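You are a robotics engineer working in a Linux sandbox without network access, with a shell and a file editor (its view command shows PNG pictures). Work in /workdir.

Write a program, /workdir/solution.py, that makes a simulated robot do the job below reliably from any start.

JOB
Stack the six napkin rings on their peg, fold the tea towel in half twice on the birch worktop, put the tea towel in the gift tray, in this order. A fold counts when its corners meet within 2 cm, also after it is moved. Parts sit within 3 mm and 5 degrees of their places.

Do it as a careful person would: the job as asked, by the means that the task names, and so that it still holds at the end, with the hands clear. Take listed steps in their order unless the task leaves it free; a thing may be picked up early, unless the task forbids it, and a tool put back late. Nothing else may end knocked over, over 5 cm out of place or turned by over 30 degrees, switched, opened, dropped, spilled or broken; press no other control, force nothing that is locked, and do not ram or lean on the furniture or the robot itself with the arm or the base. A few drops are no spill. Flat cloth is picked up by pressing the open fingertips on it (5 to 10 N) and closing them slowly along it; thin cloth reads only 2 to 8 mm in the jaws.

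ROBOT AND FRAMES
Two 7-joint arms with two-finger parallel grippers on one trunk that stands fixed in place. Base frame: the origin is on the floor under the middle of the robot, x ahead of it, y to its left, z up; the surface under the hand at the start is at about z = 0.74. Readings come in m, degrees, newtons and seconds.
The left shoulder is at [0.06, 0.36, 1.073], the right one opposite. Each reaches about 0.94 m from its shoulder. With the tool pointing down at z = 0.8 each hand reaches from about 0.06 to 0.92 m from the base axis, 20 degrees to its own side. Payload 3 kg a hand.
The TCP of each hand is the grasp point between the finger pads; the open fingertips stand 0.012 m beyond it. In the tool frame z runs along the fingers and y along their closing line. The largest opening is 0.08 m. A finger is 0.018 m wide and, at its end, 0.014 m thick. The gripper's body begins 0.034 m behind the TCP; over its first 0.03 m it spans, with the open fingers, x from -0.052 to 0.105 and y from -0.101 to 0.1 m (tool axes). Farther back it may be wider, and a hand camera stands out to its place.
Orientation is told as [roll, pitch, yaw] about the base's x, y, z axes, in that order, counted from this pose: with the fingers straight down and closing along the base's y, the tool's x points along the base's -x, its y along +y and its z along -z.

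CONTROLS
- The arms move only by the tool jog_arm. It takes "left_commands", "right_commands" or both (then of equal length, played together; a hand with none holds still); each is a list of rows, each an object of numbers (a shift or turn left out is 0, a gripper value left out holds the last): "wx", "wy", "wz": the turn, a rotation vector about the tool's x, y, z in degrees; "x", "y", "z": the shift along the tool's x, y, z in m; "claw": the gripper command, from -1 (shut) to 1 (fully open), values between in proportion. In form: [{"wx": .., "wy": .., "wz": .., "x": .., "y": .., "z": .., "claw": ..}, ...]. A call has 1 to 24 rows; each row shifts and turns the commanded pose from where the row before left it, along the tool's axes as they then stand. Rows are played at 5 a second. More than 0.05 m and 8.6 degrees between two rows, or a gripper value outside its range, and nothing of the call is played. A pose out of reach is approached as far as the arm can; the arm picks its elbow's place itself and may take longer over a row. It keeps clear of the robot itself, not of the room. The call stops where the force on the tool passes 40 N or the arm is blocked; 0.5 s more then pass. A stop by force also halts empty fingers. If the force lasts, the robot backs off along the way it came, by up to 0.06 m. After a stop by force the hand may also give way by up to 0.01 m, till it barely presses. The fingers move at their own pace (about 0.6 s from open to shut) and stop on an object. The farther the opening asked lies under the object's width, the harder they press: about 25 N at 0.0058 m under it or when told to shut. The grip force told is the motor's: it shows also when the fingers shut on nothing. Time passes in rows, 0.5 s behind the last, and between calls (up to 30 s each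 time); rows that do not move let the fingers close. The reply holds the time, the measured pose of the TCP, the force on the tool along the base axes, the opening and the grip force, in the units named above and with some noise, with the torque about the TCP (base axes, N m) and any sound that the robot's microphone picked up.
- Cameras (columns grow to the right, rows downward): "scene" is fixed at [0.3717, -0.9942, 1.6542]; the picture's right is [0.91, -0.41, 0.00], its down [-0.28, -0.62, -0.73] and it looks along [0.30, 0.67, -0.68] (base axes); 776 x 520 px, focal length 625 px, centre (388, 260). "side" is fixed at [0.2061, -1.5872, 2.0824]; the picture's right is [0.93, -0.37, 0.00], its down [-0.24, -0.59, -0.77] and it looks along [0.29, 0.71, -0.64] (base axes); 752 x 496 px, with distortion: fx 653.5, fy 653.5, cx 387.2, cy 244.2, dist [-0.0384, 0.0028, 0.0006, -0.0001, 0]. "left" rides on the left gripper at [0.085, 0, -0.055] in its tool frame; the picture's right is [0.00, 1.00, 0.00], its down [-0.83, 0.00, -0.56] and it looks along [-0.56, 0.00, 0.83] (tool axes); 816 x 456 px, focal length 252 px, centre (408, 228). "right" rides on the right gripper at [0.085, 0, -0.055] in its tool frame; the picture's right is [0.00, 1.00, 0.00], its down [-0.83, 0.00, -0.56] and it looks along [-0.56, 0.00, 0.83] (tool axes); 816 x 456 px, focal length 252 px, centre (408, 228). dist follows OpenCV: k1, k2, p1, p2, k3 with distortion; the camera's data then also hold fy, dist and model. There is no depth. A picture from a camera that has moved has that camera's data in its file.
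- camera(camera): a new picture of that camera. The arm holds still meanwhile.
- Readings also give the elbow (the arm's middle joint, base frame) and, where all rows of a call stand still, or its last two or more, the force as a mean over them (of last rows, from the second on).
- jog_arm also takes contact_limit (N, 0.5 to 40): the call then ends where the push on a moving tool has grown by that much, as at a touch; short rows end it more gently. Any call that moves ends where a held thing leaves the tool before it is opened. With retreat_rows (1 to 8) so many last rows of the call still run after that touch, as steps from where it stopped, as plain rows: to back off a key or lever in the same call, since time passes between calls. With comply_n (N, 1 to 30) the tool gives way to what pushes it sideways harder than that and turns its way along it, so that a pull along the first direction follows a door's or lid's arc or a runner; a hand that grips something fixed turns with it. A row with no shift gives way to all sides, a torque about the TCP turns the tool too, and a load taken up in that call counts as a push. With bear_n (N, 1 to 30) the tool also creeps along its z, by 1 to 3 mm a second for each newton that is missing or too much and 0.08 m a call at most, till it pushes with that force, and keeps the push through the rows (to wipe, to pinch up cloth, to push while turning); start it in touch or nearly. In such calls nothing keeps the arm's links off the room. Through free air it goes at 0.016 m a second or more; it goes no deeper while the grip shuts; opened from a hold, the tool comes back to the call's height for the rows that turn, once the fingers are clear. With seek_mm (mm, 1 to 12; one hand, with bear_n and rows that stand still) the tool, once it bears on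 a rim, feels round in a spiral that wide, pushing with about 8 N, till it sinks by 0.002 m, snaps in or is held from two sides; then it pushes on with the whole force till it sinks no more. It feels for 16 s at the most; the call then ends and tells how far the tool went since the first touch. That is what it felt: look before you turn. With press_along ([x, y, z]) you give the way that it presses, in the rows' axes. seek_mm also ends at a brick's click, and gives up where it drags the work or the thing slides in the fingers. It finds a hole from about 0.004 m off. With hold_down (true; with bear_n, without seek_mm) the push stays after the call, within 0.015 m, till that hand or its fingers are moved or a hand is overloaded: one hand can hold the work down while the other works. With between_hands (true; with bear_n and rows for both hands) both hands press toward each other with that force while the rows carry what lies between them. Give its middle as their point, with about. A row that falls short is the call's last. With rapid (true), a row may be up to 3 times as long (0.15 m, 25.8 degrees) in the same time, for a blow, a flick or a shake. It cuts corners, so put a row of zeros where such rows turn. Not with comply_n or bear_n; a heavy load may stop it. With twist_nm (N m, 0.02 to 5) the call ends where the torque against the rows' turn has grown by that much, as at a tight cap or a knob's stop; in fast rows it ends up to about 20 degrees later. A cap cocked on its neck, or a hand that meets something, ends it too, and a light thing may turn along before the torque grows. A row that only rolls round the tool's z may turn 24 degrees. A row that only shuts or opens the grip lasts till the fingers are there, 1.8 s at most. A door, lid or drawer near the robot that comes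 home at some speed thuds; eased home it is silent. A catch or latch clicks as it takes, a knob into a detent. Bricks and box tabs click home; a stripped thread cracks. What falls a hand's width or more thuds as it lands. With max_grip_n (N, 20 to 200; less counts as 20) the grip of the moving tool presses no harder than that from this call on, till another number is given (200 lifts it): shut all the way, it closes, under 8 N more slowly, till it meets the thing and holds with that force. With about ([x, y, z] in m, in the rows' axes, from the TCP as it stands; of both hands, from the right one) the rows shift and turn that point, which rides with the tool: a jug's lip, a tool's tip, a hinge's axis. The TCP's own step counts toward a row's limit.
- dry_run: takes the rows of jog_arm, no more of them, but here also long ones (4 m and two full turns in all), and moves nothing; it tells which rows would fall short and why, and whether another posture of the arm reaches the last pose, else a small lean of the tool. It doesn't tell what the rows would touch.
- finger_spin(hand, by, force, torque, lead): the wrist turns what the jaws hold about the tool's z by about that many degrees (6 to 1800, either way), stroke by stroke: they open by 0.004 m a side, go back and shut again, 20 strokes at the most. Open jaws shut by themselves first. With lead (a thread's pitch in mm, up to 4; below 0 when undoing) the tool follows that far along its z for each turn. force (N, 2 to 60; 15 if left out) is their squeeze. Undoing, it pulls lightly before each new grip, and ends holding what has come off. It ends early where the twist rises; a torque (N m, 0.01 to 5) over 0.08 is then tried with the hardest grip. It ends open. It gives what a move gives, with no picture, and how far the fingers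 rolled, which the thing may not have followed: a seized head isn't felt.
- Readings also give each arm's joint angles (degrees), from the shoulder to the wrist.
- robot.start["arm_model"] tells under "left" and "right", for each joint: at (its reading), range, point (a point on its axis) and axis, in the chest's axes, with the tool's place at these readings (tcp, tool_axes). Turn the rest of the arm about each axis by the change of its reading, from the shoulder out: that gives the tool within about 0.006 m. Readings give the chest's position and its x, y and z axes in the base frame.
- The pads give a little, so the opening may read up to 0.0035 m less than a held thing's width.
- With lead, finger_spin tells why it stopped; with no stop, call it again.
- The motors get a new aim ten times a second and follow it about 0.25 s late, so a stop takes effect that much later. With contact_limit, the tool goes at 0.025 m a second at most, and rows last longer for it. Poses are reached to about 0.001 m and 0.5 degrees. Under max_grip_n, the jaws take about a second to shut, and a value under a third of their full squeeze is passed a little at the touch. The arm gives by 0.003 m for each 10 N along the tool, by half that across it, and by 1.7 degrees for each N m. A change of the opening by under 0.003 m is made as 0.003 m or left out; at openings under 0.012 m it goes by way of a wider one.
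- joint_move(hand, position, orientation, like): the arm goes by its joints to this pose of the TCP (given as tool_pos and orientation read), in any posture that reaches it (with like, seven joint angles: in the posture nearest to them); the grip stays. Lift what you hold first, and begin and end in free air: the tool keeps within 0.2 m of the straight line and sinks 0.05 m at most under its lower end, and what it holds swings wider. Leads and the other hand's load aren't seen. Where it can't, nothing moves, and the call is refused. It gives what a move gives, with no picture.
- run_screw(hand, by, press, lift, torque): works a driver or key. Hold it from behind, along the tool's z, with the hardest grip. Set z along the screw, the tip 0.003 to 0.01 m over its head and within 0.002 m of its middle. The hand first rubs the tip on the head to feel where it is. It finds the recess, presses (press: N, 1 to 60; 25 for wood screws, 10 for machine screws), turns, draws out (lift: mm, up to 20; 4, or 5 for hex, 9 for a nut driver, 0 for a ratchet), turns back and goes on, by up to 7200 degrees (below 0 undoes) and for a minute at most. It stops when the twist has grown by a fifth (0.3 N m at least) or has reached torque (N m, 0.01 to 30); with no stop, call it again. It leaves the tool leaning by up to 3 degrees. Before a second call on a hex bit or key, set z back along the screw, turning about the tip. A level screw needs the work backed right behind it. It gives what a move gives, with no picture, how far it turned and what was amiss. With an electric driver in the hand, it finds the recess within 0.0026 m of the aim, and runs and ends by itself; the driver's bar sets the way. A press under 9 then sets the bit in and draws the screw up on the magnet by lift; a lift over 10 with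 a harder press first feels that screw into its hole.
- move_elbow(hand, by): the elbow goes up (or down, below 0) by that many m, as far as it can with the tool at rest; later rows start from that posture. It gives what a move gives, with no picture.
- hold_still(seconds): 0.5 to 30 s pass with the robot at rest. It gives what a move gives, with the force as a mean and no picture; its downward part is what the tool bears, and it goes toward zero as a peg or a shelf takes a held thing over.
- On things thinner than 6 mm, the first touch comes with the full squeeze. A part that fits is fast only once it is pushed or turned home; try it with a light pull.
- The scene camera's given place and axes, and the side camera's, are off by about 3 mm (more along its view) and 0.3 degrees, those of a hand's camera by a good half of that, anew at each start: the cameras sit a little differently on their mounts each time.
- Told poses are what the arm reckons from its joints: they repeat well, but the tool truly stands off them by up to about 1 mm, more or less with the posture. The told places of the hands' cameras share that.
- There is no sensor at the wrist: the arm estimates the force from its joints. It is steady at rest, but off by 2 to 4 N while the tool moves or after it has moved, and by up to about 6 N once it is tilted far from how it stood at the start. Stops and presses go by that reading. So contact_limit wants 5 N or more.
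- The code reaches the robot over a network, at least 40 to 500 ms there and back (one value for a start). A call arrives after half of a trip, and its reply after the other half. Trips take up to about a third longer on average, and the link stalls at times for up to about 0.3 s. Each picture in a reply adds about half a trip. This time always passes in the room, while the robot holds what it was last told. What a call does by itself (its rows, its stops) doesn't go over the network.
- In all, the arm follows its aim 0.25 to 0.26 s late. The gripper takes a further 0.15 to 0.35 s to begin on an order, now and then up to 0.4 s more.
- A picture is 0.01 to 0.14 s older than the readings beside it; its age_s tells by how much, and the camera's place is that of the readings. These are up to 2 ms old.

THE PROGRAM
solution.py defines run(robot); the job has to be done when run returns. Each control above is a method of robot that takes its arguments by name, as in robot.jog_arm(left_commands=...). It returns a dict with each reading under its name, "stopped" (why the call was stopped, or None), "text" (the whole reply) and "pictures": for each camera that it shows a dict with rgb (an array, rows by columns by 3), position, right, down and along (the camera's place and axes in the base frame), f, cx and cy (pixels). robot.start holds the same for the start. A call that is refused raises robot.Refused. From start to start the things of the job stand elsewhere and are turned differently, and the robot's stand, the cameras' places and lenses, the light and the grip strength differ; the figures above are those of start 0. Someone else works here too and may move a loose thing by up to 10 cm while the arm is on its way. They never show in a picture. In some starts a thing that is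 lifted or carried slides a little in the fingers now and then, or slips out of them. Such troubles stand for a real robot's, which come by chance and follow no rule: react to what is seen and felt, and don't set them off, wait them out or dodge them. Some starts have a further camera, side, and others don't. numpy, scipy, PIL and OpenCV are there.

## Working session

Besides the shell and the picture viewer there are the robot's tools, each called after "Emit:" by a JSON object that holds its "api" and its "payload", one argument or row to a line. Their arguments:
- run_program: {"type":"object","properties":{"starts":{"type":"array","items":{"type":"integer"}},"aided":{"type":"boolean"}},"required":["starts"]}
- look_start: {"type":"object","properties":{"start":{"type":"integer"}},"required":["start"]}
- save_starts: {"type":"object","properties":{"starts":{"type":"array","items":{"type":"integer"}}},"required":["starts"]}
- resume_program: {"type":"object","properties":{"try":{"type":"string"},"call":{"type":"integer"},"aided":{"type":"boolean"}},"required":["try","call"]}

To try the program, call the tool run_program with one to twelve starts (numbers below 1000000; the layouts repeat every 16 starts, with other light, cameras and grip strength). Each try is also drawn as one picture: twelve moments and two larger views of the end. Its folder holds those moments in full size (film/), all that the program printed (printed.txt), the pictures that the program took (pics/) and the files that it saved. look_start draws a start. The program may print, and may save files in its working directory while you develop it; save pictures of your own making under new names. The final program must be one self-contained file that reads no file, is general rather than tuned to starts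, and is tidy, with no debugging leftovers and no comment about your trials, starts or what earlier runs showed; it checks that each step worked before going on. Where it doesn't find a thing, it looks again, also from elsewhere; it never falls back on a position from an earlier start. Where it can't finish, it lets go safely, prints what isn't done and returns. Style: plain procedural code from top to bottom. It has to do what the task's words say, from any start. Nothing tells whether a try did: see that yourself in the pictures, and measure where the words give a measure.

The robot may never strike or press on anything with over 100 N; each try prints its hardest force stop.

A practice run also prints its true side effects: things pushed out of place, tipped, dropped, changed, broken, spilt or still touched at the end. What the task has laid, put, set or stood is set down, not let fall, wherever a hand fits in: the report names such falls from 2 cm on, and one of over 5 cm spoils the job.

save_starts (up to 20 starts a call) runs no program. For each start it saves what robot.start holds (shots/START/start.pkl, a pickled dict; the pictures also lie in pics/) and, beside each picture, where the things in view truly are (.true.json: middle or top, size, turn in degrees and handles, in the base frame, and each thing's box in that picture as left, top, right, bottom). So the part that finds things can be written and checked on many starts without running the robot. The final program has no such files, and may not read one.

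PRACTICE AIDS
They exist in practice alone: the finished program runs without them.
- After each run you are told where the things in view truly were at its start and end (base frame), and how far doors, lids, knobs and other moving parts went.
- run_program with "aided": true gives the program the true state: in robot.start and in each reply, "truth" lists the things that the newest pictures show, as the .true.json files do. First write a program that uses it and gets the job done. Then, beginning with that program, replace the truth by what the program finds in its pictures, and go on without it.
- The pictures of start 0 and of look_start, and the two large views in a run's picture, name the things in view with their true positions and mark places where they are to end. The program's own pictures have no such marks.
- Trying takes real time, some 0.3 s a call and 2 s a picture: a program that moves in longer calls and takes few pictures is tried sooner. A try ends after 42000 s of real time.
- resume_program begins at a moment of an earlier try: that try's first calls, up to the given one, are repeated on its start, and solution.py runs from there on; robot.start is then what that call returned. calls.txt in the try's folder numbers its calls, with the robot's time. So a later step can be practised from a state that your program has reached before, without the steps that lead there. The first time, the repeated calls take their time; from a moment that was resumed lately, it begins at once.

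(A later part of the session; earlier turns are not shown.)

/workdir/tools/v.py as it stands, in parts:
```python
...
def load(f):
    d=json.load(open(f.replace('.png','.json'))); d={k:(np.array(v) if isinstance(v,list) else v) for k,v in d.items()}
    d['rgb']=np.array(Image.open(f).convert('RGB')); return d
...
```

```bash
cd /workdir; for s in 298 302 318 334 346 378 382; do echo == $s; grep -E "CFG|pinch2|hang2|REL|STOP|PAIR flop" runs/022_start$s/dbg.txt | cut -c1-210; done; python3 - <<'E'
import pickle
for s in (318,334,362):
    L=pickle.load(open(f'/workdir/runs/022_start{s}/log.pkl','rb'))
    print(s,[ (n,r['left_elbow'],r['left_tool_pos']) for n,name,kw,r in L if 'left_elbow' in r and 46<=n<=56])
E
```

```text
== 298
[0 t=0] CFG (0, 0.04, 0.143, 0, 1) (10, 0.025, 0.027, 0) (0.058, 0.06, 0)
[40 t=69] PAIR flop c0-c3 [5.0, 5.0] c1-c2 [5.0, 7.0] top 14
[53 t=96]    pinch2 across [117, -133, -141, 142] along [34, 28, 19, 16] z [4, 1, 1, 1] d [250, 283, 30, 12, 259, 274] w [3.7, 3.6]
[55 t=99]    hang2 across [9, -24, -21, 6] along [32, 13, 1, 1] z [44, 21, 9, 6] d [45, 27, 49, 17, 56, 36] w [3.7, 3.4]
[58 t=110] REL laid long [-39, 8, 17, 14] side [21, 6, -7, -21] z [1, 1, 1, 1] d [50, 14, 68, 16, 64, 28] top 41 w [3.7, 3.4]
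[62 t=118] REL free long [-37, 8, 16, 13] side [26, 3, -10, -19] z [1, 2, 2, 1] d [51, 9, 67, 15, 64, 22] top 27 w [29.8, 30.4]
[73 t=138] REL gripped long [-38, 5, 17, 16] side [23, 2, -9, -17] z [1, 4, 3, 1] d [48, 8, 68, 17, 64, 22] top 37 w [79.8, 4.8]
[75 t=140] REL lifted long [-34, 3, 16, 15] side [23, 3, -9, -17] z [1, 3, 3, 1] d [42, 9, 62, 17, 59, 23] top 100 w [79.8, 4.6]
[78 t=149] REL in long [-16, -4, 10, 10] side [23, 6, -10, -19] z [5, 7, 6, 5] d [21, 9, 49, 21, 42, 28] top 52 w [79.8, 4.5]
[82 t=154] REL end long [-16, -4, 10, 10] side [23, 5, -9, -19] z [5, 7, 6, 5] d [21, 10, 49, 20, 41, 28] top 39 w [79.8, 79.8]
== 302
[0 t=0] CFG (0, 0.04, 0.143, 1, 1) (10, 0.025, 0.027, 0.002) (0.052, 0.07, 1)
[41 t=79] PAIR flop c0-c3 [2.0, 8.0] c1-c2 [2.0, 8.0] top 14
[54 t=108]    pinch2 across [126, -132, -137, 141] along [28, 27, 19, 12] z [3, 1, 1, 1] d [258, 278, 22, 9, 263, 273] w [5.0, 7.4]
[56 t=112]    hang2 across [3, -19, -20, -17] along [21, 11, 0, -7] z [33, 20, 10, 9] d [27, 8, 41, 15, 39, 21] w [4.8, 7.1]
[59 t=123] REL laid long [-23, 3, 11, 10] side [14, 7, -5, -15] z [1, 2, 2, 1] d [27, 10, 43, 14, 39, 23] top 41 w [4.8, 5.5]
[63 t=131] REL free long [-22, 1, 10, 11] side [15, 5, -6, -13] z [1, 3, 2, 1] d [25, 7, 44, 14, 38, 21] top 27 w [29.8, 30.5]
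[75 t=159] REL gripped long [-22, 1, 10, 11] side [15, 5, -7, -13] z [1, 2, 2, 1] d [25, 6, 44, 15, 39, 21] top 33 w [80.0, 11.0]
[77 t=162] REL lifted long [-16, -5, 9, 12] side [15, 4, -6, -12] z [1, 5, 2, 1] d [16, 7, 39, 17, 32, 23] top 98 w [80.0, 9.8]
[80 t=173] REL in long [0, -10, 3, 6] side [19, 1, -9, -11] z [5, 10, 9, 7] d [21, 4, 30, 16, 28, 20] top 49 w [80.0, 3.7]
[84 t=179] REL end long [0, -10, 3, 7] side [19, 1, -9, -11] z [5, 10, 9, 7] d [21, 5, 30, 16, 28, 21] top 34 w [80.0, 80.0]
== 318
[0 t=0] CFG (0, 0.04, 0.138, 0, 1) (10, 0.035, 0.018, 0) (0.058, 0.06, 0)
[41 t=74] PAIR flop c0-c3 [2.0, 10.0] c1-c2 [1.0, 6.0] top 15
[54 t=102]    pinch2 across [138, -136, -141, 139] along [33, 33, 25, 23] z [3, 1, 1, 1] d [274, 280, 10, 9, 279, 275] w [11.5, 7.3]
[56 t=106]    hang2 across [5, -3, -7, -2] along [31, 24, 15, 21] z [23, 19, 7, 21] d [11, 16, 12, 16, 26, 4] w [11.2, 5.9]
[57 t=111] STOP jog_arm {} stopped in row 16 (left hand): the arm was blocked (forearm on something outside); the commanded pose is now the measured one [0.5234, 0.1737, 0.9204] [-1.7, 1.0, -0.3] [0.3815, 0.073
[58 t=111] REL laid long [-8, 5, 2, 1] side [6, 5, -6, -5] z [29, 25, 14, 28] d [14, 14, 14, 16, 22, 11] top 194 w [10.9, 6.3]
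[62 t=116] REL free long [-32, 28, 12, -8] side [10, 5, -3, -11] z [1, 2, 2, 1] d [60, 22, 32, 17, 46, 39] top 83 w [29.7, 30.4]
[76 t=141] REL gripped long [-37, 33, 12, -8] side [5, 9, 2, -15] z [1, 8, 6, 1] d [71, 26, 35, 22, 50, 48] top 81 w [79.8, 10.9]
[78 t=144] REL lifted long [-33, 41, 21, -29] side [-24, 29, 23, -27] z [1, 5, 3, 3] d [91, 71, 5, 21, 71, 90] top 100 w [79.8, 9.1]
[82 t=160] REL in long [-46, 43, 49, -46] side [-43, 51, 36, -44] z [6, 5, 5, 9] d [130, 124, 3, 17, 124, 130] top 51 w [79.8, 7.0]
[86 t=166] REL end long [-47, 43, 50, -47] side [-43, 51, 36, -44] z [6, 5, 5, 9] d [130, 125, 3, 17, 125, 131] top 48 w [79.8, 79.4]
== 334
[0 t=0] CFG (-0.003, 0.04, 0.143, 0, 1) (10, 0.025, 0.027, 0.002) (0.028, 0.045, 1)
[41 t=71] PAIR flop c0-c3 [3.0, 5.0] c1-c2 [5.0, 7.0] top 14
[54 t=100]    pinch2 across [125, -129, -135, 128] along [31, 29, 22, 23] z [3, 1, 1, 1] d [254, 263, 9, 9, 260, 257] w [4.6, 4.0]
[56 t=103]    hang2 across [-4, -23, -19, -8] along [30, 27, 20, 11] z [36, 34, 22, 23] d [19, 14, 23, 15, 23, 25] w [4.6, 4.0]
[59 t=114] REL laid long [-12, -1, 8, 4] side [5, 9, 2, -16] z [1, 1, 1, 1] d [12, 18, 26, 12, 21, 25] top 42 w [4.6, 4.0]
[63 t=118] REL free long [-12, 0, 8, 4] side [8, 7, -1, -14] z [1, 2, 1, 1] d [12, 14, 27, 11, 21, 22] top 27 w [29.7, 29.9]
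[75 t=139] REL gripped long [-13, 0, 9, 4] side [6, 7, 0, -14] z [1, 2, 1, 1] d [13, 14, 26, 12, 23, 21] top 30 w [79.9, 0.0]
[76 t=140] STOP jog_arm {} stopped in row 4 (right hand): the held thing left the tool; the commanded pose is now the measured one [0.5499, 0.2483, 1.051] [-1.6, 0.7, -1.1] [0.5934, -0.1278, 0.7858] [-0.6, 0.0,
[77 t=140] REL lifted long [-13, 0, 9, 4] side [6, 7, 0, -14] z [1, 2, 1, 1] d [13, 14, 26, 12, 23, 21] top 26 w [79.9, 0.0]
[80 t=151] REL in long [-9, 3, 8, -2] side [12, 7, -4, -14] z [1, 2, 1, 1] d [13, 14, 26, 12, 23, 21] top 26 w [79.9, 0.0]
[84 t=156] REL end long [-9, 3, 8, -2] side [12, 7, -4, -14] z [1, 2, 1, 1] d [13, 14, 26, 12, 23, 21] top 26 w [79.9, 79.9]
== 346
[0 t=0] CFG (0, 0.036, 0.143, 1, 1) (10, 0.018, 0.04, 0) (0.058, 0.06, 0)
[40 t=77] PAIR flop c0-c3 [4.0, 5.0] c1-c2 [4.0, 7.0] top 13
[53 t=106]    pinch2 across [135, -128, -133, 137] along [18, 22, 15, 11] z [3, 1, 1, 1] d [263, 270, 8, 9, 268, 265] w [4.2, 8.5]
[55 t=110]    hang2 across [6, -14, -13, -8] along [11, 26, 19, 3] z [24, 36, 24, 20] d [28, 17, 17, 14, 21, 29] w [4.2, 8.3]
[58 t=121] REL laid long [-9, -3, 7, 5] side [-4, 11, 4, -11] z [1, 3, 1, 1] d [16, 15, 15, 12, 17, 23] top 40 w [4.2, 5.6]
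[62 t=125] REL free long [-9, -2, 6, 5] side [-4, 11, 4, -11] z [1, 3, 1, 1] d [17, 15, 15, 12, 17, 24] top 21 w [30.1, 29.5]
[73 t=150] REL gripped long [-7, -6, 8, 5] side [-2, 8, 4, -11] z [1, 3, 1, 2] d [11, 15, 15, 14, 16, 22] top 31 w [80.0, 6.9]
[75 t=154] REL lifted long [-6, -8, 6, 7] side [-2, 8, 3, -10] z [1, 4, 2, 2] d [11, 13, 15, 15, 13, 23] top 102 w [80.0, 4.3]
[78 t=162] REL in long [2, -12, 2, 7] side [-1, 10, 1, -10] z [5, 9, 8, 7] d [18, 12, 10, 17, 4, 27] top 52 w [80.0, 4.2]
[82 t=168] REL end long [2, -13, 3, 8] side [-1, 10, 1, -10] z [5, 8, 8, 7] d [19, 12, 10, 17, 4, 28] top 35 w [80.0, 80.0]
== 378
[0 t=0] CFG (-0.003, 0.04, 0.143, 1, 0) (10, 0.018, 0.04, 0) (0.052, 0.07, 1)
[40 t=68] PAIR flop c0-c3 [4.0, 4.0] c1-c2 [4.0, 8.0] top 14
[50 t=96]    pinch2 across [138, -136, -143, 137] along [16, 16, 8, 10] z [3, 1, 1, 1] d [274, 280, 6, 11, 281, 273] w [10.8, 7.4]
[52 t=100]    hang2 across [19, -6, 3, 7] along [15, 16, 8, 6] z [26, 21, 11, 22] d [26, 12, 16, 16, 23, 16] w [4.3, 7.2]
[55 t=112] REL laid long [-14, 6, 11, -4] side [3, 5, -2, -6] z [1, 3, 1, 2] d [20, 16, 14, 9, 25, 15] top 41 w [3.9, 3.3]
[59 t=116] REL free long [-14, 5, 12, -3] side [3, 5, -2, -7] z [1, 3, 1, 2] d [20, 15, 15, 9, 26, 14] top 23 w [29.7, 30.2]
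[71 t=140] REL gripped long [-14, 4, 12, -3] side [3, 5, -2, -6] z [1, 3, 1, 2] d [18, 16, 14, 11, 26, 13] top 32 w [80.0, 3.6]
[73 t=143] REL lifted long [-10, 2, 11, -3] side [2, 5, 0, -7] z [1, 5, 1, 2] d [13, 15, 12, 11, 21, 13] top 102 w [80.0, 3.6]
[76 t=151] REL in long [-2, -4, 9, -3] side [6, 5, -3, -9] z [5, 10, 7, 7] d [5, 14, 15, 16, 15, 14] top 51 w [80.0, 3.6]
[80 t=157] REL end long [-2, -3, 10, -4] side [6, 5, -3, -9] z [5, 10, 6, 7] d [5, 15, 15, 16, 15, 14] top 47 w [80.0, 80.0]
== 382
[0 t=0] CFG (0, 0.036, 0.143, 0, 0) (10, 0.035, 0.018, 0) (0.028, 0.045, 1)
[41 t=78] PAIR flop c0-c3 [3.0, 10.0] c1-c2 [3.0, 8.0] top 14
[51 t=104]    pinch2 across [134, -130, -133, 134] along [37, 37, 28, 27] z [2, 1, 1, 1] d [264, 267, 10, 9, 267, 264] w [7.2, 8.4]
[53 t=108]    hang2 across [12, -12, -5, -2] along [28, 37, 27, 15] z [25, 32, 22, 19] d [26, 13, 21, 16, 17, 27] w [6.3, 8.1]
[56 t=119] REL laid long [-7, -2, 4, 5] side [0, 11, 2, -14] z [1, 1, 2, 2] d [12, 16, 18, 11, 11, 26] top 43 w [4.2, 7.5]
[60 t=124] REL free long [-7, -2, 3, 5] side [1, 11, 2, -13] z [1, 1, 2, 2] d [11, 15, 18, 10, 10, 25] top 24 w [30.0, 29.7]
[72 t=150] REL gripped long [-6, -2, 4, 4] side [1, 11, 1, -14] z [1, 1, 2, 2] d [11, 15, 18, 11, 10, 26] top 25 w [79.8, 2.1]
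[74 t=153] REL lifted long [-5, -7, 5, 6] side [1, 10, 1, -13] z [1, 2, 2, 2] d [9, 15, 18, 15, 10, 27] top 84 w [79.8, 2.1]
[77 t=164] REL in long [-3, -10, 5, 8] side [2, 8, 2, -13] z [5, 7, 6, 7] d [9, 15, 19, 17, 8, 28] top 34 w [79.8, 2.1]
[81 t=170] REL end long [-3, -11, 6, 9] side [2, 8, 3, -13] z [5, 7, 6, 7] d [9, 16, 20, 17, 9, 28] top 32 w [79.8, 80.1]
318 [(46, [0.3341, 0.2321, 1.195], [0.6738, -0.1066, 0.948]), (47, [0.0418, 0.282, 1.389], [0.4852, 0.1696, 1.0507]), (50, [0.252, 0.3441, 1.336], [0.5395, 0.1044, 0.8607]), (51, [0.3111, 0.33, 1.2799], [0.538, 0.1029, 0.7582]), (52, [0.3129, 0.3288, 1.277], [0.5382, 0.103, 0.7547]), (53, [0.3129, 0.3288, 1.277], [0.5382, 0.1021, 0.7547]), (55, [0.2151, 0.3411, 1.3601], [0.5378, 0.1037, 0.9152])]
334 [(46, [0.33, 0.222, 1.194], [0.6782, -0.1081, 0.9486]), (47, [0.045, 0.292, 1.392], [0.4849, 0.169, 1.0508]), (50, [0.2469, 0.339, 1.34], [0.5399, 0.1132, 0.8598]), (51, [0.3071, 0.3251, 1.284], [0.5404, 0.113, 0.7585]), (52, [0.3089, 0.3239, 1.282], [0.5412, 0.1127, 0.7553]), (53, [0.3081, 0.3229, 1.2819], [0.5413, 0.1116, 0.7556]), (55, [0.2111, 0.337, 1.3609], [0.5406, 0.1132, 0.9143])]
362 [(46, [0.2478, 0.3419, 1.3391], [0.5388, 0.111, 0.8607]), (47, [0.308, 0.3281, 1.2831], [0.5401, 0.111, 0.7577]), (48, [0.311, 0.3269, 1.2802], [0.5402, 0.1107, 0.754]), (49, [0.3108, 0.3271, 1.2787], [0.5406, 0.1096, 0.754]), (51, [0.2109, 0.3389, 1.3618], [0.5386, 0.1111, 0.9139]), (53, [0.2851, 0.4011, 1.306], [0.5693, 0.0944, 0.8886]), (54, [0.367, 0.276, 1.1439], [0.6566, -0.0565, 0.7653])]
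```

```bash
cd /workdir; cat exp/x5.py | cut -c1-260; for d in runs/021_*; do echo == $d; grep -vE "see |true|end, real" $d/dbg.txt | cut -c1-170 | head -14; done | head -150
```

```text
def upto_half(cell):
    known(cell); set_left_posture(cell, ELBOW_UP)
    towel = see_towel(cell, np.array([0.64, 0.08]), TOWEL_SIZE, range(-45, 46, 3))
    if pull_off_board(cell, towel):
        towel = see_towel(cell, towel['centre'] - [0, 0.07], TOWEL_SIZE, range(-45, 46, 3))
    towel = see_towel(cell, square_towel(cell, towel), TOWEL_SIZE, range(-45, 46, 3))
    return see_towel(cell, first_fold(cell, towel), HALF_SIZE, range(-45, 46, 3))
def corners_now(cell):
    snap(cell); C = np.array(truth('tea towel')[0]['own_corners'])[:, :2]; return C
def close_rows(w, step): return [{'claw': claw_for(g)} for g in np.arange(w - step, 0.011, -step)] + [{'claw': -1.0}, {}]
def test_pinch(cell, cfg, undo):
    w, f, step, mode, hl, hr = cfg
    C = corners_now(cell); far = C[:, 0] > C[:, 0].mean()
    across = unit(C[far].mean(0) - C[~far].mean(0)); angle = np.degrees(np.arctan2(*across[::-1])); Q = turn2(angle)
    L = C.mean(0) + Q @ [0, -hl]; R = C.mean(0) + Q @ [0, -0.228 + hr]
    places = {'left': pose(with_height(L, TOP), angle - 90), 'right': pose(with_height(R, TOP), angle + 90)}
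    if hand_pose(cell, 'left')[2] > .9: hover(cell, places, w)
    else: travel(cell, {h: [at_height(p, .79)] for h, p in places.items()}, width=w)
    say('TEST', cfg)
    if mode == 'both':
        press(cell, places, f); stage(cell, 'press'); say('   z', [round(hand_pose(cell, h)[2], 4) for h in HANDS], [cell['now'][h + '_force'][2] for h in HANDS])
        play(cell, {h: close_rows(w, step) for h in HANDS}, bear_n=f)
    else:
        press(cell, {'right': places['right']}, f); stage(cell, 'press')
        play(cell, {'right': close_rows(w, step)}, bear_n=f); stage(cell, 'first')
        wl = mode
        set_opening(cell, ['left'], wl)
        press(cell, {'left': places['left']}, f)
        play(cell, {'left': close_rows(wl, step)}, bear_n=f)
    stage(cell, 'pinch'); snap(cell, 'left')
    if undo:
        play(cell, {h: [{'claw': claw_for(g)} for g in list(np.arange(0.012, w, 0.008)) + [min(w + .006, .08)]] for h in HANDS}, bear_n=7)
        rise(cell, HANDS, .79)
    return (L + R) / 2, np.linalg.norm(L - R) / 2, angle
CFG = [(.045, 7, .006, 'both', .025, .027), (.045, 10, .006, 'both', .025, .027), (.045, 12, .006, 'both', .025, .027),
       (.08, 7, .006, 'both', .025, .027), (.08, 10, .006, 'both', .025, .027), (.08, 12, .006, 'both', .025, .027),
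       (.045, 9, .006, .04, .025, .015), (.08, 9, .006, .06, .025, .015), (.08, 9, .012, 'both', .025, .027),
       (.08, 9, .004, 'both', .025, .027), (.045, 9, .006, 'both', .006, .012), (.08, 9, .006, 'both', .006, .012)]
def exp(cell):
    k = (START - 202) // 16 * 2 + (START % 16 == 14)
    towel = upto_half(cell)
    for j in (0, 5): test_pinch(cell, CFG[(k + j) % 12], True)
    mid, half, angle = test_pinch(cell, CFG[[3, 4, 5, 7, 11, 9][k % 6]], False)
    A = -60; end = np.array([0.60, -0.11]); Y = (-90., 90.)
    def st(back, z, lean=0): return (*(end - back * turn2(A)[:, 0]), z, A, lean)
    carry(cell, [(*mid, TOP + .014, angle), (*mid, .92, angle)], half, Y, .015); stage(cell, 'hang')
    last = (*mid, .92, angle, 0)
    LAYS = [[st(.21, .92), st(.17, .885), st(0, .772)], [st(.27, .92), st(.15, .88), st(.04, .80), st(0, .765)],
            [st(.21, .92), st(.17, .885, 25), st(0, .772, 25)], [st(.21, .92), st(.19, .89), st(.08, .79), st(0, .76)]]
    for j in range(3):
        n = (k + j) % 4; way = LAYS[n]
        carry(cell, [last, st(.1, .92)] + way if j else [last] + way, half, Y, .014); stage(cell, 'lay%d' % n); snap(cell, 'left'); last = way[-1]
go(exp)
== runs/021_start202
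[31 t=64] pinch [2.9, 2.2] [[0.675, 0.094, 0.595], [0.399, 0.092, 0.595]] elbow [0.3319, 0.2579, 1.2231]
[42 t=95] TEST (0.045, 7, 0.006, 'both', 0.025, 0.027)
[45 t=99]    press across [169, -167, -169, 167] along [29, 25, 20, 22] z [3, 1, 1, 1] d [336, 336, 8, 5, 338, 334] w [44.9, 44.7]
[45 t=99]    z [np.float64(0.7553), np.float64(0.7541)] [6.8, 6.9]
[47 t=108]    pinch across [150, -151, -162, 160] along [30, 26, 16, 21] z [3, 2, 1, 1] d [301, 322, 14, 14, 312, 311] w [4.4, 4.8]
[52 t=116] TEST (0.08, 12, 0.006, 'both', 0.025, 0.027)
[55 t=119]    press across [158, -159, -171, 166] along [31, 28, 20, 21] z [3, 2, 1, 1] d [317, 336, 12, 14, 328, 325] w [80.1, 80.1]
[55 t=119]    z [np.float64(0.7551), np.float64(0.754)] [9.7, 11.4]
[57 t=128]    pinch across [131, -125, -135, 134] along [29, 30, 21, 20] z [3, 2, 1, 1] d [256, 269, 10, 13, 265, 260] w [7.7, 7.3]
[62 t=140] TEST (0.08, 7, 0.006, 'both', 0.025, 0.027)
[65 t=143]    press across [162, -160, -170, 164] along [30, 28, 20, 22] z [3, 1, 1, 1] d [322, 334, 9, 12, 331, 325] w [80.1, 79.9]
[65 t=143]    z [np.float64(0.7553), np.float64(0.7541)] [6.7, 6.2]
[67 t=155]    pinch across [133, -126, -135, 135] along [29, 29, 20, 20] z [3, 2, 1, 1] d [259, 270, 8, 13, 268, 261] w [7.3, 6.2]
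[70 t=159]    hang across [10, -11, -6, 0] along [23, 19, 6, 13] z [27, 35, 27, 20] d [22, 12, 15, 15, 23, 19] w [7.0, 6.2]
== runs/021_start206
[31 t=52] pinch [2.0, 2.0] [[0.687, -0.057, -1.451], [0.411, -0.05, -1.451]] elbow [0.331, 0.192, 1.1451]
[43 t=82] TEST (0.045, 10, 0.006, 'both', 0.025, 0.027)
[46 t=85]    press across [185, -151, -185, 151] along [16, 35, 15, 33] z [1, 1, 1, 1] d [336, 337, 38, 40, 370, 302] w [45.0, 45.0]
[46 t=85]    z [np.float64(0.7544), np.float64(0.7545)] [8.2, 9.5]
[48 t=93]    pinch across [164, -135, -179, 143] along [24, 36, 8, 35] z [2, 1, 1, 1] d [299, 324, 23, 52, 343, 279] w [2.0, 6.0]
[53 t=99] TEST (0.045, 9, 0.006, 0.04, 0.025, 0.015)
[56 t=101]    press across [174, -146, -183, 154] along [20, 37, 13, 31] z [2, 1, 1, 1] d [321, 337, 23, 43, 357, 301] w [45.5, 45.0]
[58 t=109]    first across [175, -148, -182, 154] along [10, 28, 1, 24] z [2, 1, 1, 1] d [324, 336, 26, 42, 357, 302] w [45.5, 8.3]
[63 t=115]    pinch across [163, -135, -176, 146] along [20, 35, 5, 28] z [2, 1, 1, 1] d [298, 324, 18, 51, 340, 281] w [2.2, 8.3]
[68 t=126] TEST (0.08, 10, 0.006, 'both', 0.025, 0.027)
[71 t=128]    press across [174, -147, -182, 153] along [22, 39, 13, 31] z [2, 1, 0, 1] d [322, 335, 23, 43, 356, 301] w [80.0, 80.0]
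[71 t=128]    z [np.float64(0.7544), np.float64(0.7542)] [8.6, 9.4]
[73 t=144]    pinch across [147, -110, -148, 122] along [18, 41, 14, 29] z [2, 1, 1, 1] d [257, 271, 27, 47, 295, 232] w [7.3, 4.3]
[76 t=147]    hang across [12, -12, -10, -1] along [10, 41, 13, 21] z [11, 53, 9, 33] d [57, 27, 28, 52, 22, 30] w [7.0, 3.5]
== runs/021_start218
[31 t=66] pinch [3.3, 2.2] [[0.672, 0.095, 0.441], [0.396, 0.093, 0.441]] elbow [0.33, 0.256, 1.2241]
[42 t=96] TEST (0.045, 12, 0.006, 'both', 0.025, 0.027)
[45 t=100]    press across [181, -148, -181, 142] along [26, 28, 21, 23] z [1, 2, 1, 1] d [329, 323, 39, 34, 362, 290] w [45.1, 44.7]
[45 t=100]    z [np.float64(0.7534), np.float64(0.754)] [12.5, 10.8]
[47 t=109]    pinch across [166, -133, -173, 134] along [29, 31, 16, 24] z [2, 2, 1, 1] d [299, 307, 32, 43, 339, 267] w [6.6, 7.3]
[52 t=116] TEST (0.08, 9, 0.006, 0.06, 0.025, 0.015)
[55 t=120]    press across [179, -143, -179, 143] along [27, 33, 19, 23] z [2, 1, 1, 1] d [322, 322, 36, 39, 359, 286] w [79.6, 79.6]
[57 t=127]    first across [179, -143, -175, 139] along [2, 15, -5, 7] z [1, 1, 1, 1] d [322, 315, 40, 38, 355, 282] w [79.6, 1.8]
[62 t=137]    pinch across [153, -112, -149, 112] along [20, 29, 13, 18] z [2, 1, 1, 1] d [265, 261, 41, 41, 302, 224] w [6.6, 1.8]
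[67 t=144] TEST (0.08, 12, 0.006, 'both', 0.025, 0.027)
[70 t=148]    press across [183, -145, -181, 141] along [26, 33, 17, 25] z [2, 1, 1, 1] d [328, 323, 42, 40, 365, 286] w [80.1, 80.1]
[70 t=148]    z [np.float64(0.7535), np.float64(0.754)] [13.5, 12.5]
[72 t=157]    pinch across [149, -107, -146, 108] along [27, 37, 20, 25] z [2, 1, 1, 1] d [256, 253, 41, 42, 294, 215] w [6.6, 6.6]
[75 t=162]    hang across [17, -14, -4, -2] along [21, 36, 6, 15] z [9, 50, 10, 43] d [53, 34, 39, 51, 26, 26] w [6.6, 3.5]
== runs/021_start222
[31 t=55] pinch [2.8, 2.5] [[0.685, -0.054, -0.626], [0.409, -0.051, -0.626]] elbow [0.332, 0.196, 1.1482]
[43 t=87] TEST (0.08, 7, 0.006, 'both', 0.025, 0.027)
[46 t=91]    press across [175, -160, -178, 157] along [21, 23, 17, 26] z [2, 1, 1, 1] d [335, 335, 19, 19, 353, 317] w [80.0, 79.4]
[46 t=91]    z [np.float64(0.7546), np.float64(0.7544)] [5.8, 6.8]
[48 t=99]    pinch across [139, -125, -147, 143] along [27, 28, 19, 23] z [3, 1, 1, 1] d [263, 290, 7, 24, 286, 268] w [7.1, 3.7]
[53 t=105] TEST (0.08, 9, 0.012, 'both', 0.025, 0.027)
[56 t=108]    press across [161, -151, -172, 163] along [26, 30, 21, 22] z [3, 1, 1, 1] d [312, 335, 5, 23, 333, 314] w [80.0, 80.0]
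[56 t=108]    z [np.float64(0.7546), np.float64(0.7541)] [8.6, 10.6]
[58 t=113]    pinch across [140, -110, -134, 137] along [18, 36, 26, 17] z [3, 1, 1, 1] d [251, 271, 4, 26, 274, 248] w [4.7, 3.7]
[63 t=120] TEST (0.08, 9, 0.006, 0.06, 0.025, 0.015)
[66 t=123]    press across [165, -152, -173, 161] along [26, 31, 20, 25] z [3, 1, 1, 1] d [317, 334, 5, 24, 338, 313] w [80.0, 80.0]
[68 t=129]    first across [164, -152, -171, 160] along [5, 10, -4, 4] z [3, 1, 1, 1] d [316, 331, 5, 24, 335, 312] w [80.0, 8.1]
[73 t=138]    pinch across [147, -126, -148, 138] along [17, 24, 13, 17] z [3, 1, 1, 1] d [274, 286, 9, 24, 295, 265] w [11.8, 8.1]
[76 t=142]    hang across [2, -15, -12, -12] along [12, 25, 5, 8] z [9, 36, 11, 20] d [34, 9, 18, 32, 15, 23] w [11.8, 4.3]
== runs/021_start234
[31 t=54] pinch [2.7, 1.9] [[0.675, 0.096, 0.483], [0.399, 0.094, 0.483]] elbow [0.3321, 0.259, 1.2229]
[42 t=82] TEST (0.08, 10, 0.006, 'both', 0.025, 0.027)
[45 t=85]    press across [175, -160, -175, 160] along [23, 29, 22, 23] z [2, 2, 1, 1] d [335, 335, 15, 16, 350, 320] w [79.9, 79.7]
[45 t=85]    z [np.float64(0.7545), np.float64(0.7541)] [10.8, 9.3]
[47 t=96]    pinch across [139, -122, -142, 125] along [23, 33, 24, 25] z [2, 1, 1, 1] d [262, 267, 14, 22, 281, 247] w [7.3, 5.1]
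[52 t=103] TEST (0.08, 9, 0.004, 'both', 0.025, 0.027)
[55 t=106]    press across [172, -156, -175, 158] along [25, 31, 21, 26] z [2, 1, 1, 1] d [329, 333, 14, 21, 347, 315] w [79.9, 79.9]
[55 t=106]    z [np.float64(0.7548), np.float64(0.7544)] [8.1, 8.1]
[57 t=116]    pinch across [141, -121, -141, 126] along [24, 33, 22, 26] z [1, 1, 1, 1] d [262, 267, 15, 23, 282, 247] w [7.0, 3.8]
[62 t=133] TEST (0.08, 9, 0.006, 'both', 0.006, 0.012)
[65 t=135]    press across [172, -156, -176, 156] along [5, 11, 0, 7] z [2, 1, 1, 1] d [328, 332, 15, 22, 347, 313] w [79.9, 79.9]
[65 t=135]    z [np.float64(0.7548), np.float64(0.7543)] [9.3, 7.8]
[67 t=144]    pinch across [139, -123, -144, 124] along [6, 12, -1, 8] z [1, 1, 1, 1] d [262, 268, 15, 25, 283, 247] w [6.7, 8.1]
[70 t=147]    hang across [-2, -16, -13, -12] along [2, 12, -10, -1] z [23, 36, 9, 35] d [21, 28, 16, 35, 21, 13] w [6.2, 7.8]
== runs/021_start238
[31 t=55] pinch [2.5, 3.2] [[0.686, -0.053, -0.428], [0.41, -0.051, -0.428]] elbow [0.332, 0.195, 1.1469]
[43 t=85] TEST (0.08, 12, 0.006, 'both', 0.025, 0.027)
[46 t=89]    press across [171, -157, -176, 161] along [21, 30, 20, 29] z [3, 1, 1, 1] d [328, 337, 13, 21, 347, 318] w [79.9, 79.9]
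[46 t=89]    z [np.float64(0.7543), np.float64(0.7545)] [11.5, 11.6]
[48 t=102]    pinch across [135, -127, -139, 132] along [22, 30, 24, 27] z [3, 2, 1, 1] d [262, 271, 5, 13, 274, 259] w [7.2, 6.5]
[53 t=112] TEST (0.045, 9, 0.006, 'both', 0.006, 0.012)
[56 t=115]    press across [167, -162, -172, 165] along [-3, 7, 1, 1] z [3, 2, 1, 1] d [329, 337, 5, 12, 339, 327] w [45.0, 44.6]
[56 t=115]    z [np.float64(0.7544), np.float64(0.7545)] [9.7, 7.7]
[58 t=123]    pinch across [151, -144, -152, 152] along [2, 13, 10, 0] z [3, 2, 1, 1] d [295, 304, 3, 9, 303, 296] w [6.5, 8.3]
[63 t=137] TEST (0.08, 9, 0.004, 'both', 0.025, 0.027)
[66 t=140]    press across [166, -163, -170, 166] along [26, 23, 20, 25] z [3, 2, 1, 1] d [328, 336, 2, 8, 336, 328] w [79.6, 79.9]
[66 t=140]    z [np.float64(0.7542), np.float64(0.7544)] [9.9, 8.6]
[68 t=151]    pinch across [133, -125, -134, 135] along [27, 24, 21, 24] z [3, 2, 1, 1] d [258, 269, 4, 10, 267, 260] w [5.8, 4.0]
[71 t=154]    hang across [4, -12, -8, -1] along [20, 23, 23, 16] z [24, 34, 23, 18] d [19, 11, 8, 12, 13, 21] w [5.8, 3.6]
== runs/021_start250
[31 t=58] pinch [2.9, 2.5] [[0.673, 0.097, 0.737], [0.397, 0.093, 0.737]] elbow [0.3299, 0.258, 1.2251]
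[42 t=85] TEST (0.045, 9, 0.006, 0.04, 0.025, 0.015)
[45 t=89]    press across [173, -159, -151, 142] along [51, 12, 40, -5] z [8, 2, 1, 1] d [334, 296, 65, 29, 324, 301] w [45.0, 44.9]
[47 t=91]    first across [174, -159, -151, 140] along [42, 0, 29, -7] z [13, 2, 1, 1] d [336, 294, 61, 30, 326, 299] w [45.0, 8.3]
[52 t=104]    pinch across [155, -143, -143, 138] along [53, 10, 34, -6] z [11, 3, 1, 1] d [301, 284, 62, 23, 298, 282] w [5.6, 8.3]
[57 t=110] TEST (0.08, 9, 0.006, 'both', 0.006, 0.012)
[60 t=113]    press across [161, -155, -150, 144] along [36, -6, 18, -23] z [8, 2, 1, 1] d [319, 296, 62, 25, 312, 299] w [80.0, 80.0]
[60 t=113]    z [np.float64(0.7546), np.float64(0.7533)] [8.3, 9.2]
[62 t=121]    pinch across [124, -122, -116, 113] along [53, -6, 19, -9] z [2, 2, 1, 1] d [253, 230, 63, 26, 242, 235] w [7.0, 5.2]
[67 t=127] TEST (0.08, 7, 0.006, 'both', 0.025, 0.027)
[70 t=130]    press across [164, -156, -150, 138] along [53, 13, 37, -4] z [1, 2, 1, 1] d [322, 291, 62, 25, 315, 294] w [79.6, 79.9]
[70 t=130]    z [np.float64(0.7543), np.float64(0.7542)] [6.7, 6.8]
[72 t=139]    pinch across [132, -123, -117, 112] along [54, 12, 39, -3] z [6, 2, 1, 1] d [259, 233, 60, 27, 250, 236] w [6.6, 6.6]
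[75 t=142]    hang across [15, -2, -3, -16] along [53, 13, 32, 29] z [32, 35, 38, 14] d [43, 28, 43, 18, 28, 30] w [6.3, 5.1]
== runs/021_start254
[31 t=57] pinch [4.0, 2.6] [[0.687, -0.055, -0.7], [0.411, -0.051, -0.7]] elbow [0.3321, 0.194, 1.147]
[43 t=85] TEST (0.08, 9, 0.006, 0.06, 0.025, 0.015)
[46 t=88]    press across [185, -151, -184, 153] along [6, 24, 27, 40] z [1, 3, 1, 1] d [336, 337, 47, 33, 370, 304] w [79.9, 79.9]
[48 t=97]    first across [179, -144, -177, 149] along [-19, 2, 2, 22] z [1, 3, 1, 1] d [324, 327, 51, 33, 356, 294] w [79.9, 3.3]
[53 t=110]    pinch across [152, -113, -149, 121] along [2, 18, 19, 37] z [2, 3, 1, 1] d [266, 271, 47, 36, 302, 235] w [6.6, 3.3]
[58 t=116] TEST (0.045, 7, 0.006, 'both', 0.025, 0.027)
[61 t=118]    press across [181, -150, -184, 150] along [8, 25, 25, 42] z [1, 3, 1, 1] d [331, 334, 46, 34, 365, 300] w [44.6, 44.9]
[61 t=118]    z [np.float64(0.7548), np.float64(0.7545)] [7.2, 7.4]
[63 t=127]    pinch across [165, -133, -180, 146] along [11, 29, 23, 40] z [1, 3, 1, 1] d [299, 326, 35, 47, 345, 279] w [3.0, 5.6]
[68 t=132] TEST (0.08, 10, 0.006, 'both', 0.025, 0.027)
[71 t=135]    press across [172, -142, -185, 151] along [12, 29, 23, 40] z [2, 3, 1, 1] d [314, 336, 35, 43, 357, 293] w [79.9, 79.9]
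[71 t=135]    z [np.float64(0.7547), np.float64(0.7542)] [8.2, 9.1]
[73 t=144]    pinch across [136, -108, -150, 116] along [14, 32, 28, 41] z [1, 3, 1, 1] d [245, 266, 34, 42, 286, 224] w [4.3, 4.0]
[76 t=148]    hang across [17, -17, -4, 7] along [9, 33, 27, 35] z [24, 55, 8, 34] d [52, 29, 30, 49, 32, 32] w [4.0, 3.6]
== runs/021_start266
[31 t=58] pinch [2.8, 2.4] [[0.675, 0.095, 0.667], [0.399, 0.092, 0.667]] elbow [0.332, 0.2589, 1.2221]
[42 t=88] TEST (0.08, 9, 0.012, 'both', 0.025, 0.027)
[45 t=91]    press across [169, -168, -169, 167] along [29, 29, 21, 21] z [3, 1, 1, 1] d [337, 336, 8, 8, 338, 335] w [80.0, 80.0]
[45 t=91]    z [np.float64(0.7544), np.float64(0.7543)] [9.6, 9.2]
[47 t=97]    pinch across [133, -131, -134, 135] along [31, 30, 22, 22] z [3, 1, 1, 1] d [264, 269, 9, 9, 267, 266] w [6.4, 7.6]
[52 t=110] TEST (0.045, 10, 0.006, 'both', 0.025, 0.027)
[55 t=113]    press across [165, -165, -169, 166] along [30, 29, 21, 20] z [3, 1, 1, 1] d [330, 335, 10, 9, 334, 331] w [44.8, 45.0]
[55 t=113]    z [np.float64(0.7548), np.float64(0.7545)] [9.4, 10.3]
[57 t=121]    pinch across [151, -142, -146, 152] along [31, 33, 25, 23] z [3, 1, 1, 1] d [293, 298, 8, 9, 297, 294] w [6.0, 4.0]
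[62 t=128] TEST (0.08, 12, 0.006, 'both', 0.025, 0.027)
[65 t=131]    press across [164, -164, -167, 164] along [30, 29, 21, 21] z [3, 1, 1, 1] d [328, 331, 9, 9, 331, 328] w [80.0, 80.0]
[65 t=131]    z [np.float64(0.7547), np.float64(0.7542)] [10.2, 13.4]
[67 t=142]    pinch across [132, -129, -134, 135] along [29, 29, 20, 20] z [4, 1, 1, 1] d [261, 269, 10, 10, 266, 264] w [7.2, 7.0]
[70 t=146]    hang across [4, -16, -15, -4] along [23, 16, 4, 11] z [25, 32, 23, 18] d [22, 15, 15, 15, 27, 19] w [6.6, 6.8]
== runs/021_start270
[31 t=56] pinch [2.1, 2.1] [[0.686, -0.053, -1.199], [0.41, -0.047, -1.199]] elbow [0.332, 0.1948, 1.146]
[43 t=87] TEST (0.08, 9, 0.004, 'both', 0.025, 0.027)
[46 t=90]    press across [169, -168, -171, 166] along [29, 30, 19, 19] z [3, 1, 1, 1] d [337, 337, 11, 11, 340, 334] w [79.8, 80.1]
[46 t=90]    z [np.float64(0.7547), np.float64(0.7541)] [7.4, 10.1]
[48 t=100]    pinch across [132, -131, -134, 134] along [30, 31, 21, 20] z [3, 1, 1, 1] d [263, 268, 10, 10, 266, 265] w [6.5, 4.9]
[53 t=106] TEST (0.045, 12, 0.006, 'both', 0.025, 0.027)
[56 t=109]    press across [166, -164, -168, 168] along [30, 31, 21, 19] z [3, 1, 1, 1] d [330, 336, 11, 11, 334, 332] w [45.0, 45.0]
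[56 t=109]    z [np.float64(0.7546), np.float64(0.7541)] [11.5, 13.1]
[57 t=113] STOP jog_arm {'bear_n': 12} stopped in row 5 (right hand): the held thing left the tool; the commanded pose is now the measured one [0.5351, 0.0987, 0.7559] [-
[58 t=113]    pinch across [154, -144, -151, 153] along [37, 35, 23, 28] z [3, 1, 1, 1] d [298, 304, 9, 14, 305, 297] w [12.2, 15.1]
[63 t=121] TEST (0.08, 9, 0.006, 0.06, 0.025, 0.015)
[66 t=124]    press across [167, -161, -168, 166] along [28, 32, 20, 19] z [3, 1, 1, 1] d [328, 334, 9, 14, 336, 326] w [79.8, 80.1]
[68 t=131]    first across [166, -159, -164, 163] along [4, 8, -5, -5] z [3, 1, 1, 1] d [325, 327, 9, 14, 330, 322] w [79.8, 4.7]
[73 t=143]    pinch across [138, -138, -144, 141] along [23, 21, 9, 12] z [3, 1, 1, 1] d [275, 285, 12, 14, 282, 278] w [4.4, 4.7]
```

```bash
cd /workdir; ls runs/022_start362/pics | grep png | tr '\n' ' '; cat tools/mont.py; ls runs/022_start362
```

```text
000_left.png 000_right.png 000_scene.png 000_side.png 001_scene.png 006_left.png 007_right.png 009_left.png 010_right.png 021_left.png 022_right.png 032_left.png 033_right.png 040_scene.png 042_scene.png 046_scene.png 049_scene.png 054_left.png 055_right.png 062_scene.png 064_scene.png 068_scene.png 069_left.png 073_scene.png 077_left.png 078_right.png 084_right.png 087_right.png 088_scene.png 090_scene.png 094_right.png 098_right.png import sys,glob
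from PIL import Image,ImageDraw
out=sys.argv[1]; cols=int(sys.argv[2]); sc=float(sys.argv[3]); fs=sys.argv[4:]
ims=[Image.open(f).convert('RGB') for f in fs]
ims=[i.resize((int(i.width*sc),int(i.height*sc)),Image.LANCZOS) for i in ims]
W=max(i.width for i in ims);H=max(i.height for i in ims)
M=Image.new('RGB',(W*cols,H*((len(ims)+cols-1)//cols)))
for i,im in enumerate(ims):
    ImageDraw.Draw(im).text((3,3),'/'.join(fs[i].split('/')[-3:]),fill=(0,0,255))
    M.paste(im,((i%cols)*W,(i//cols)*H))
M.save(out)
calls.txt
dbg.txt
film
film.png
log.pkl
pics
printed.txt
solution.py
```

```bash
cd /workdir; python3 - <<'E'
from PIL import Image
P='runs/022_start362/pics/'
a=[Image.open(P+n).convert('RGB') for n in ('062_scene.png','064_scene.png','068_scene.png','073_scene.png')]
print(a[0].size)
M=Image.new('RGB',(1400,1200))
for i,im in enumerate(a):
    M.paste(im.crop((250,130,530,330)).resize((700,500),Image.LANCZOS),((i%2)*700,(i//2)*400))
M.paste(Image.open(P+'069_left.png').resize((700,391)),(0,810)); M.paste(Image.open(P+'078_right.png').resize((700,391)),(700,810))
M.save('view/a.png')
E
```

```text
(776, 520)
```

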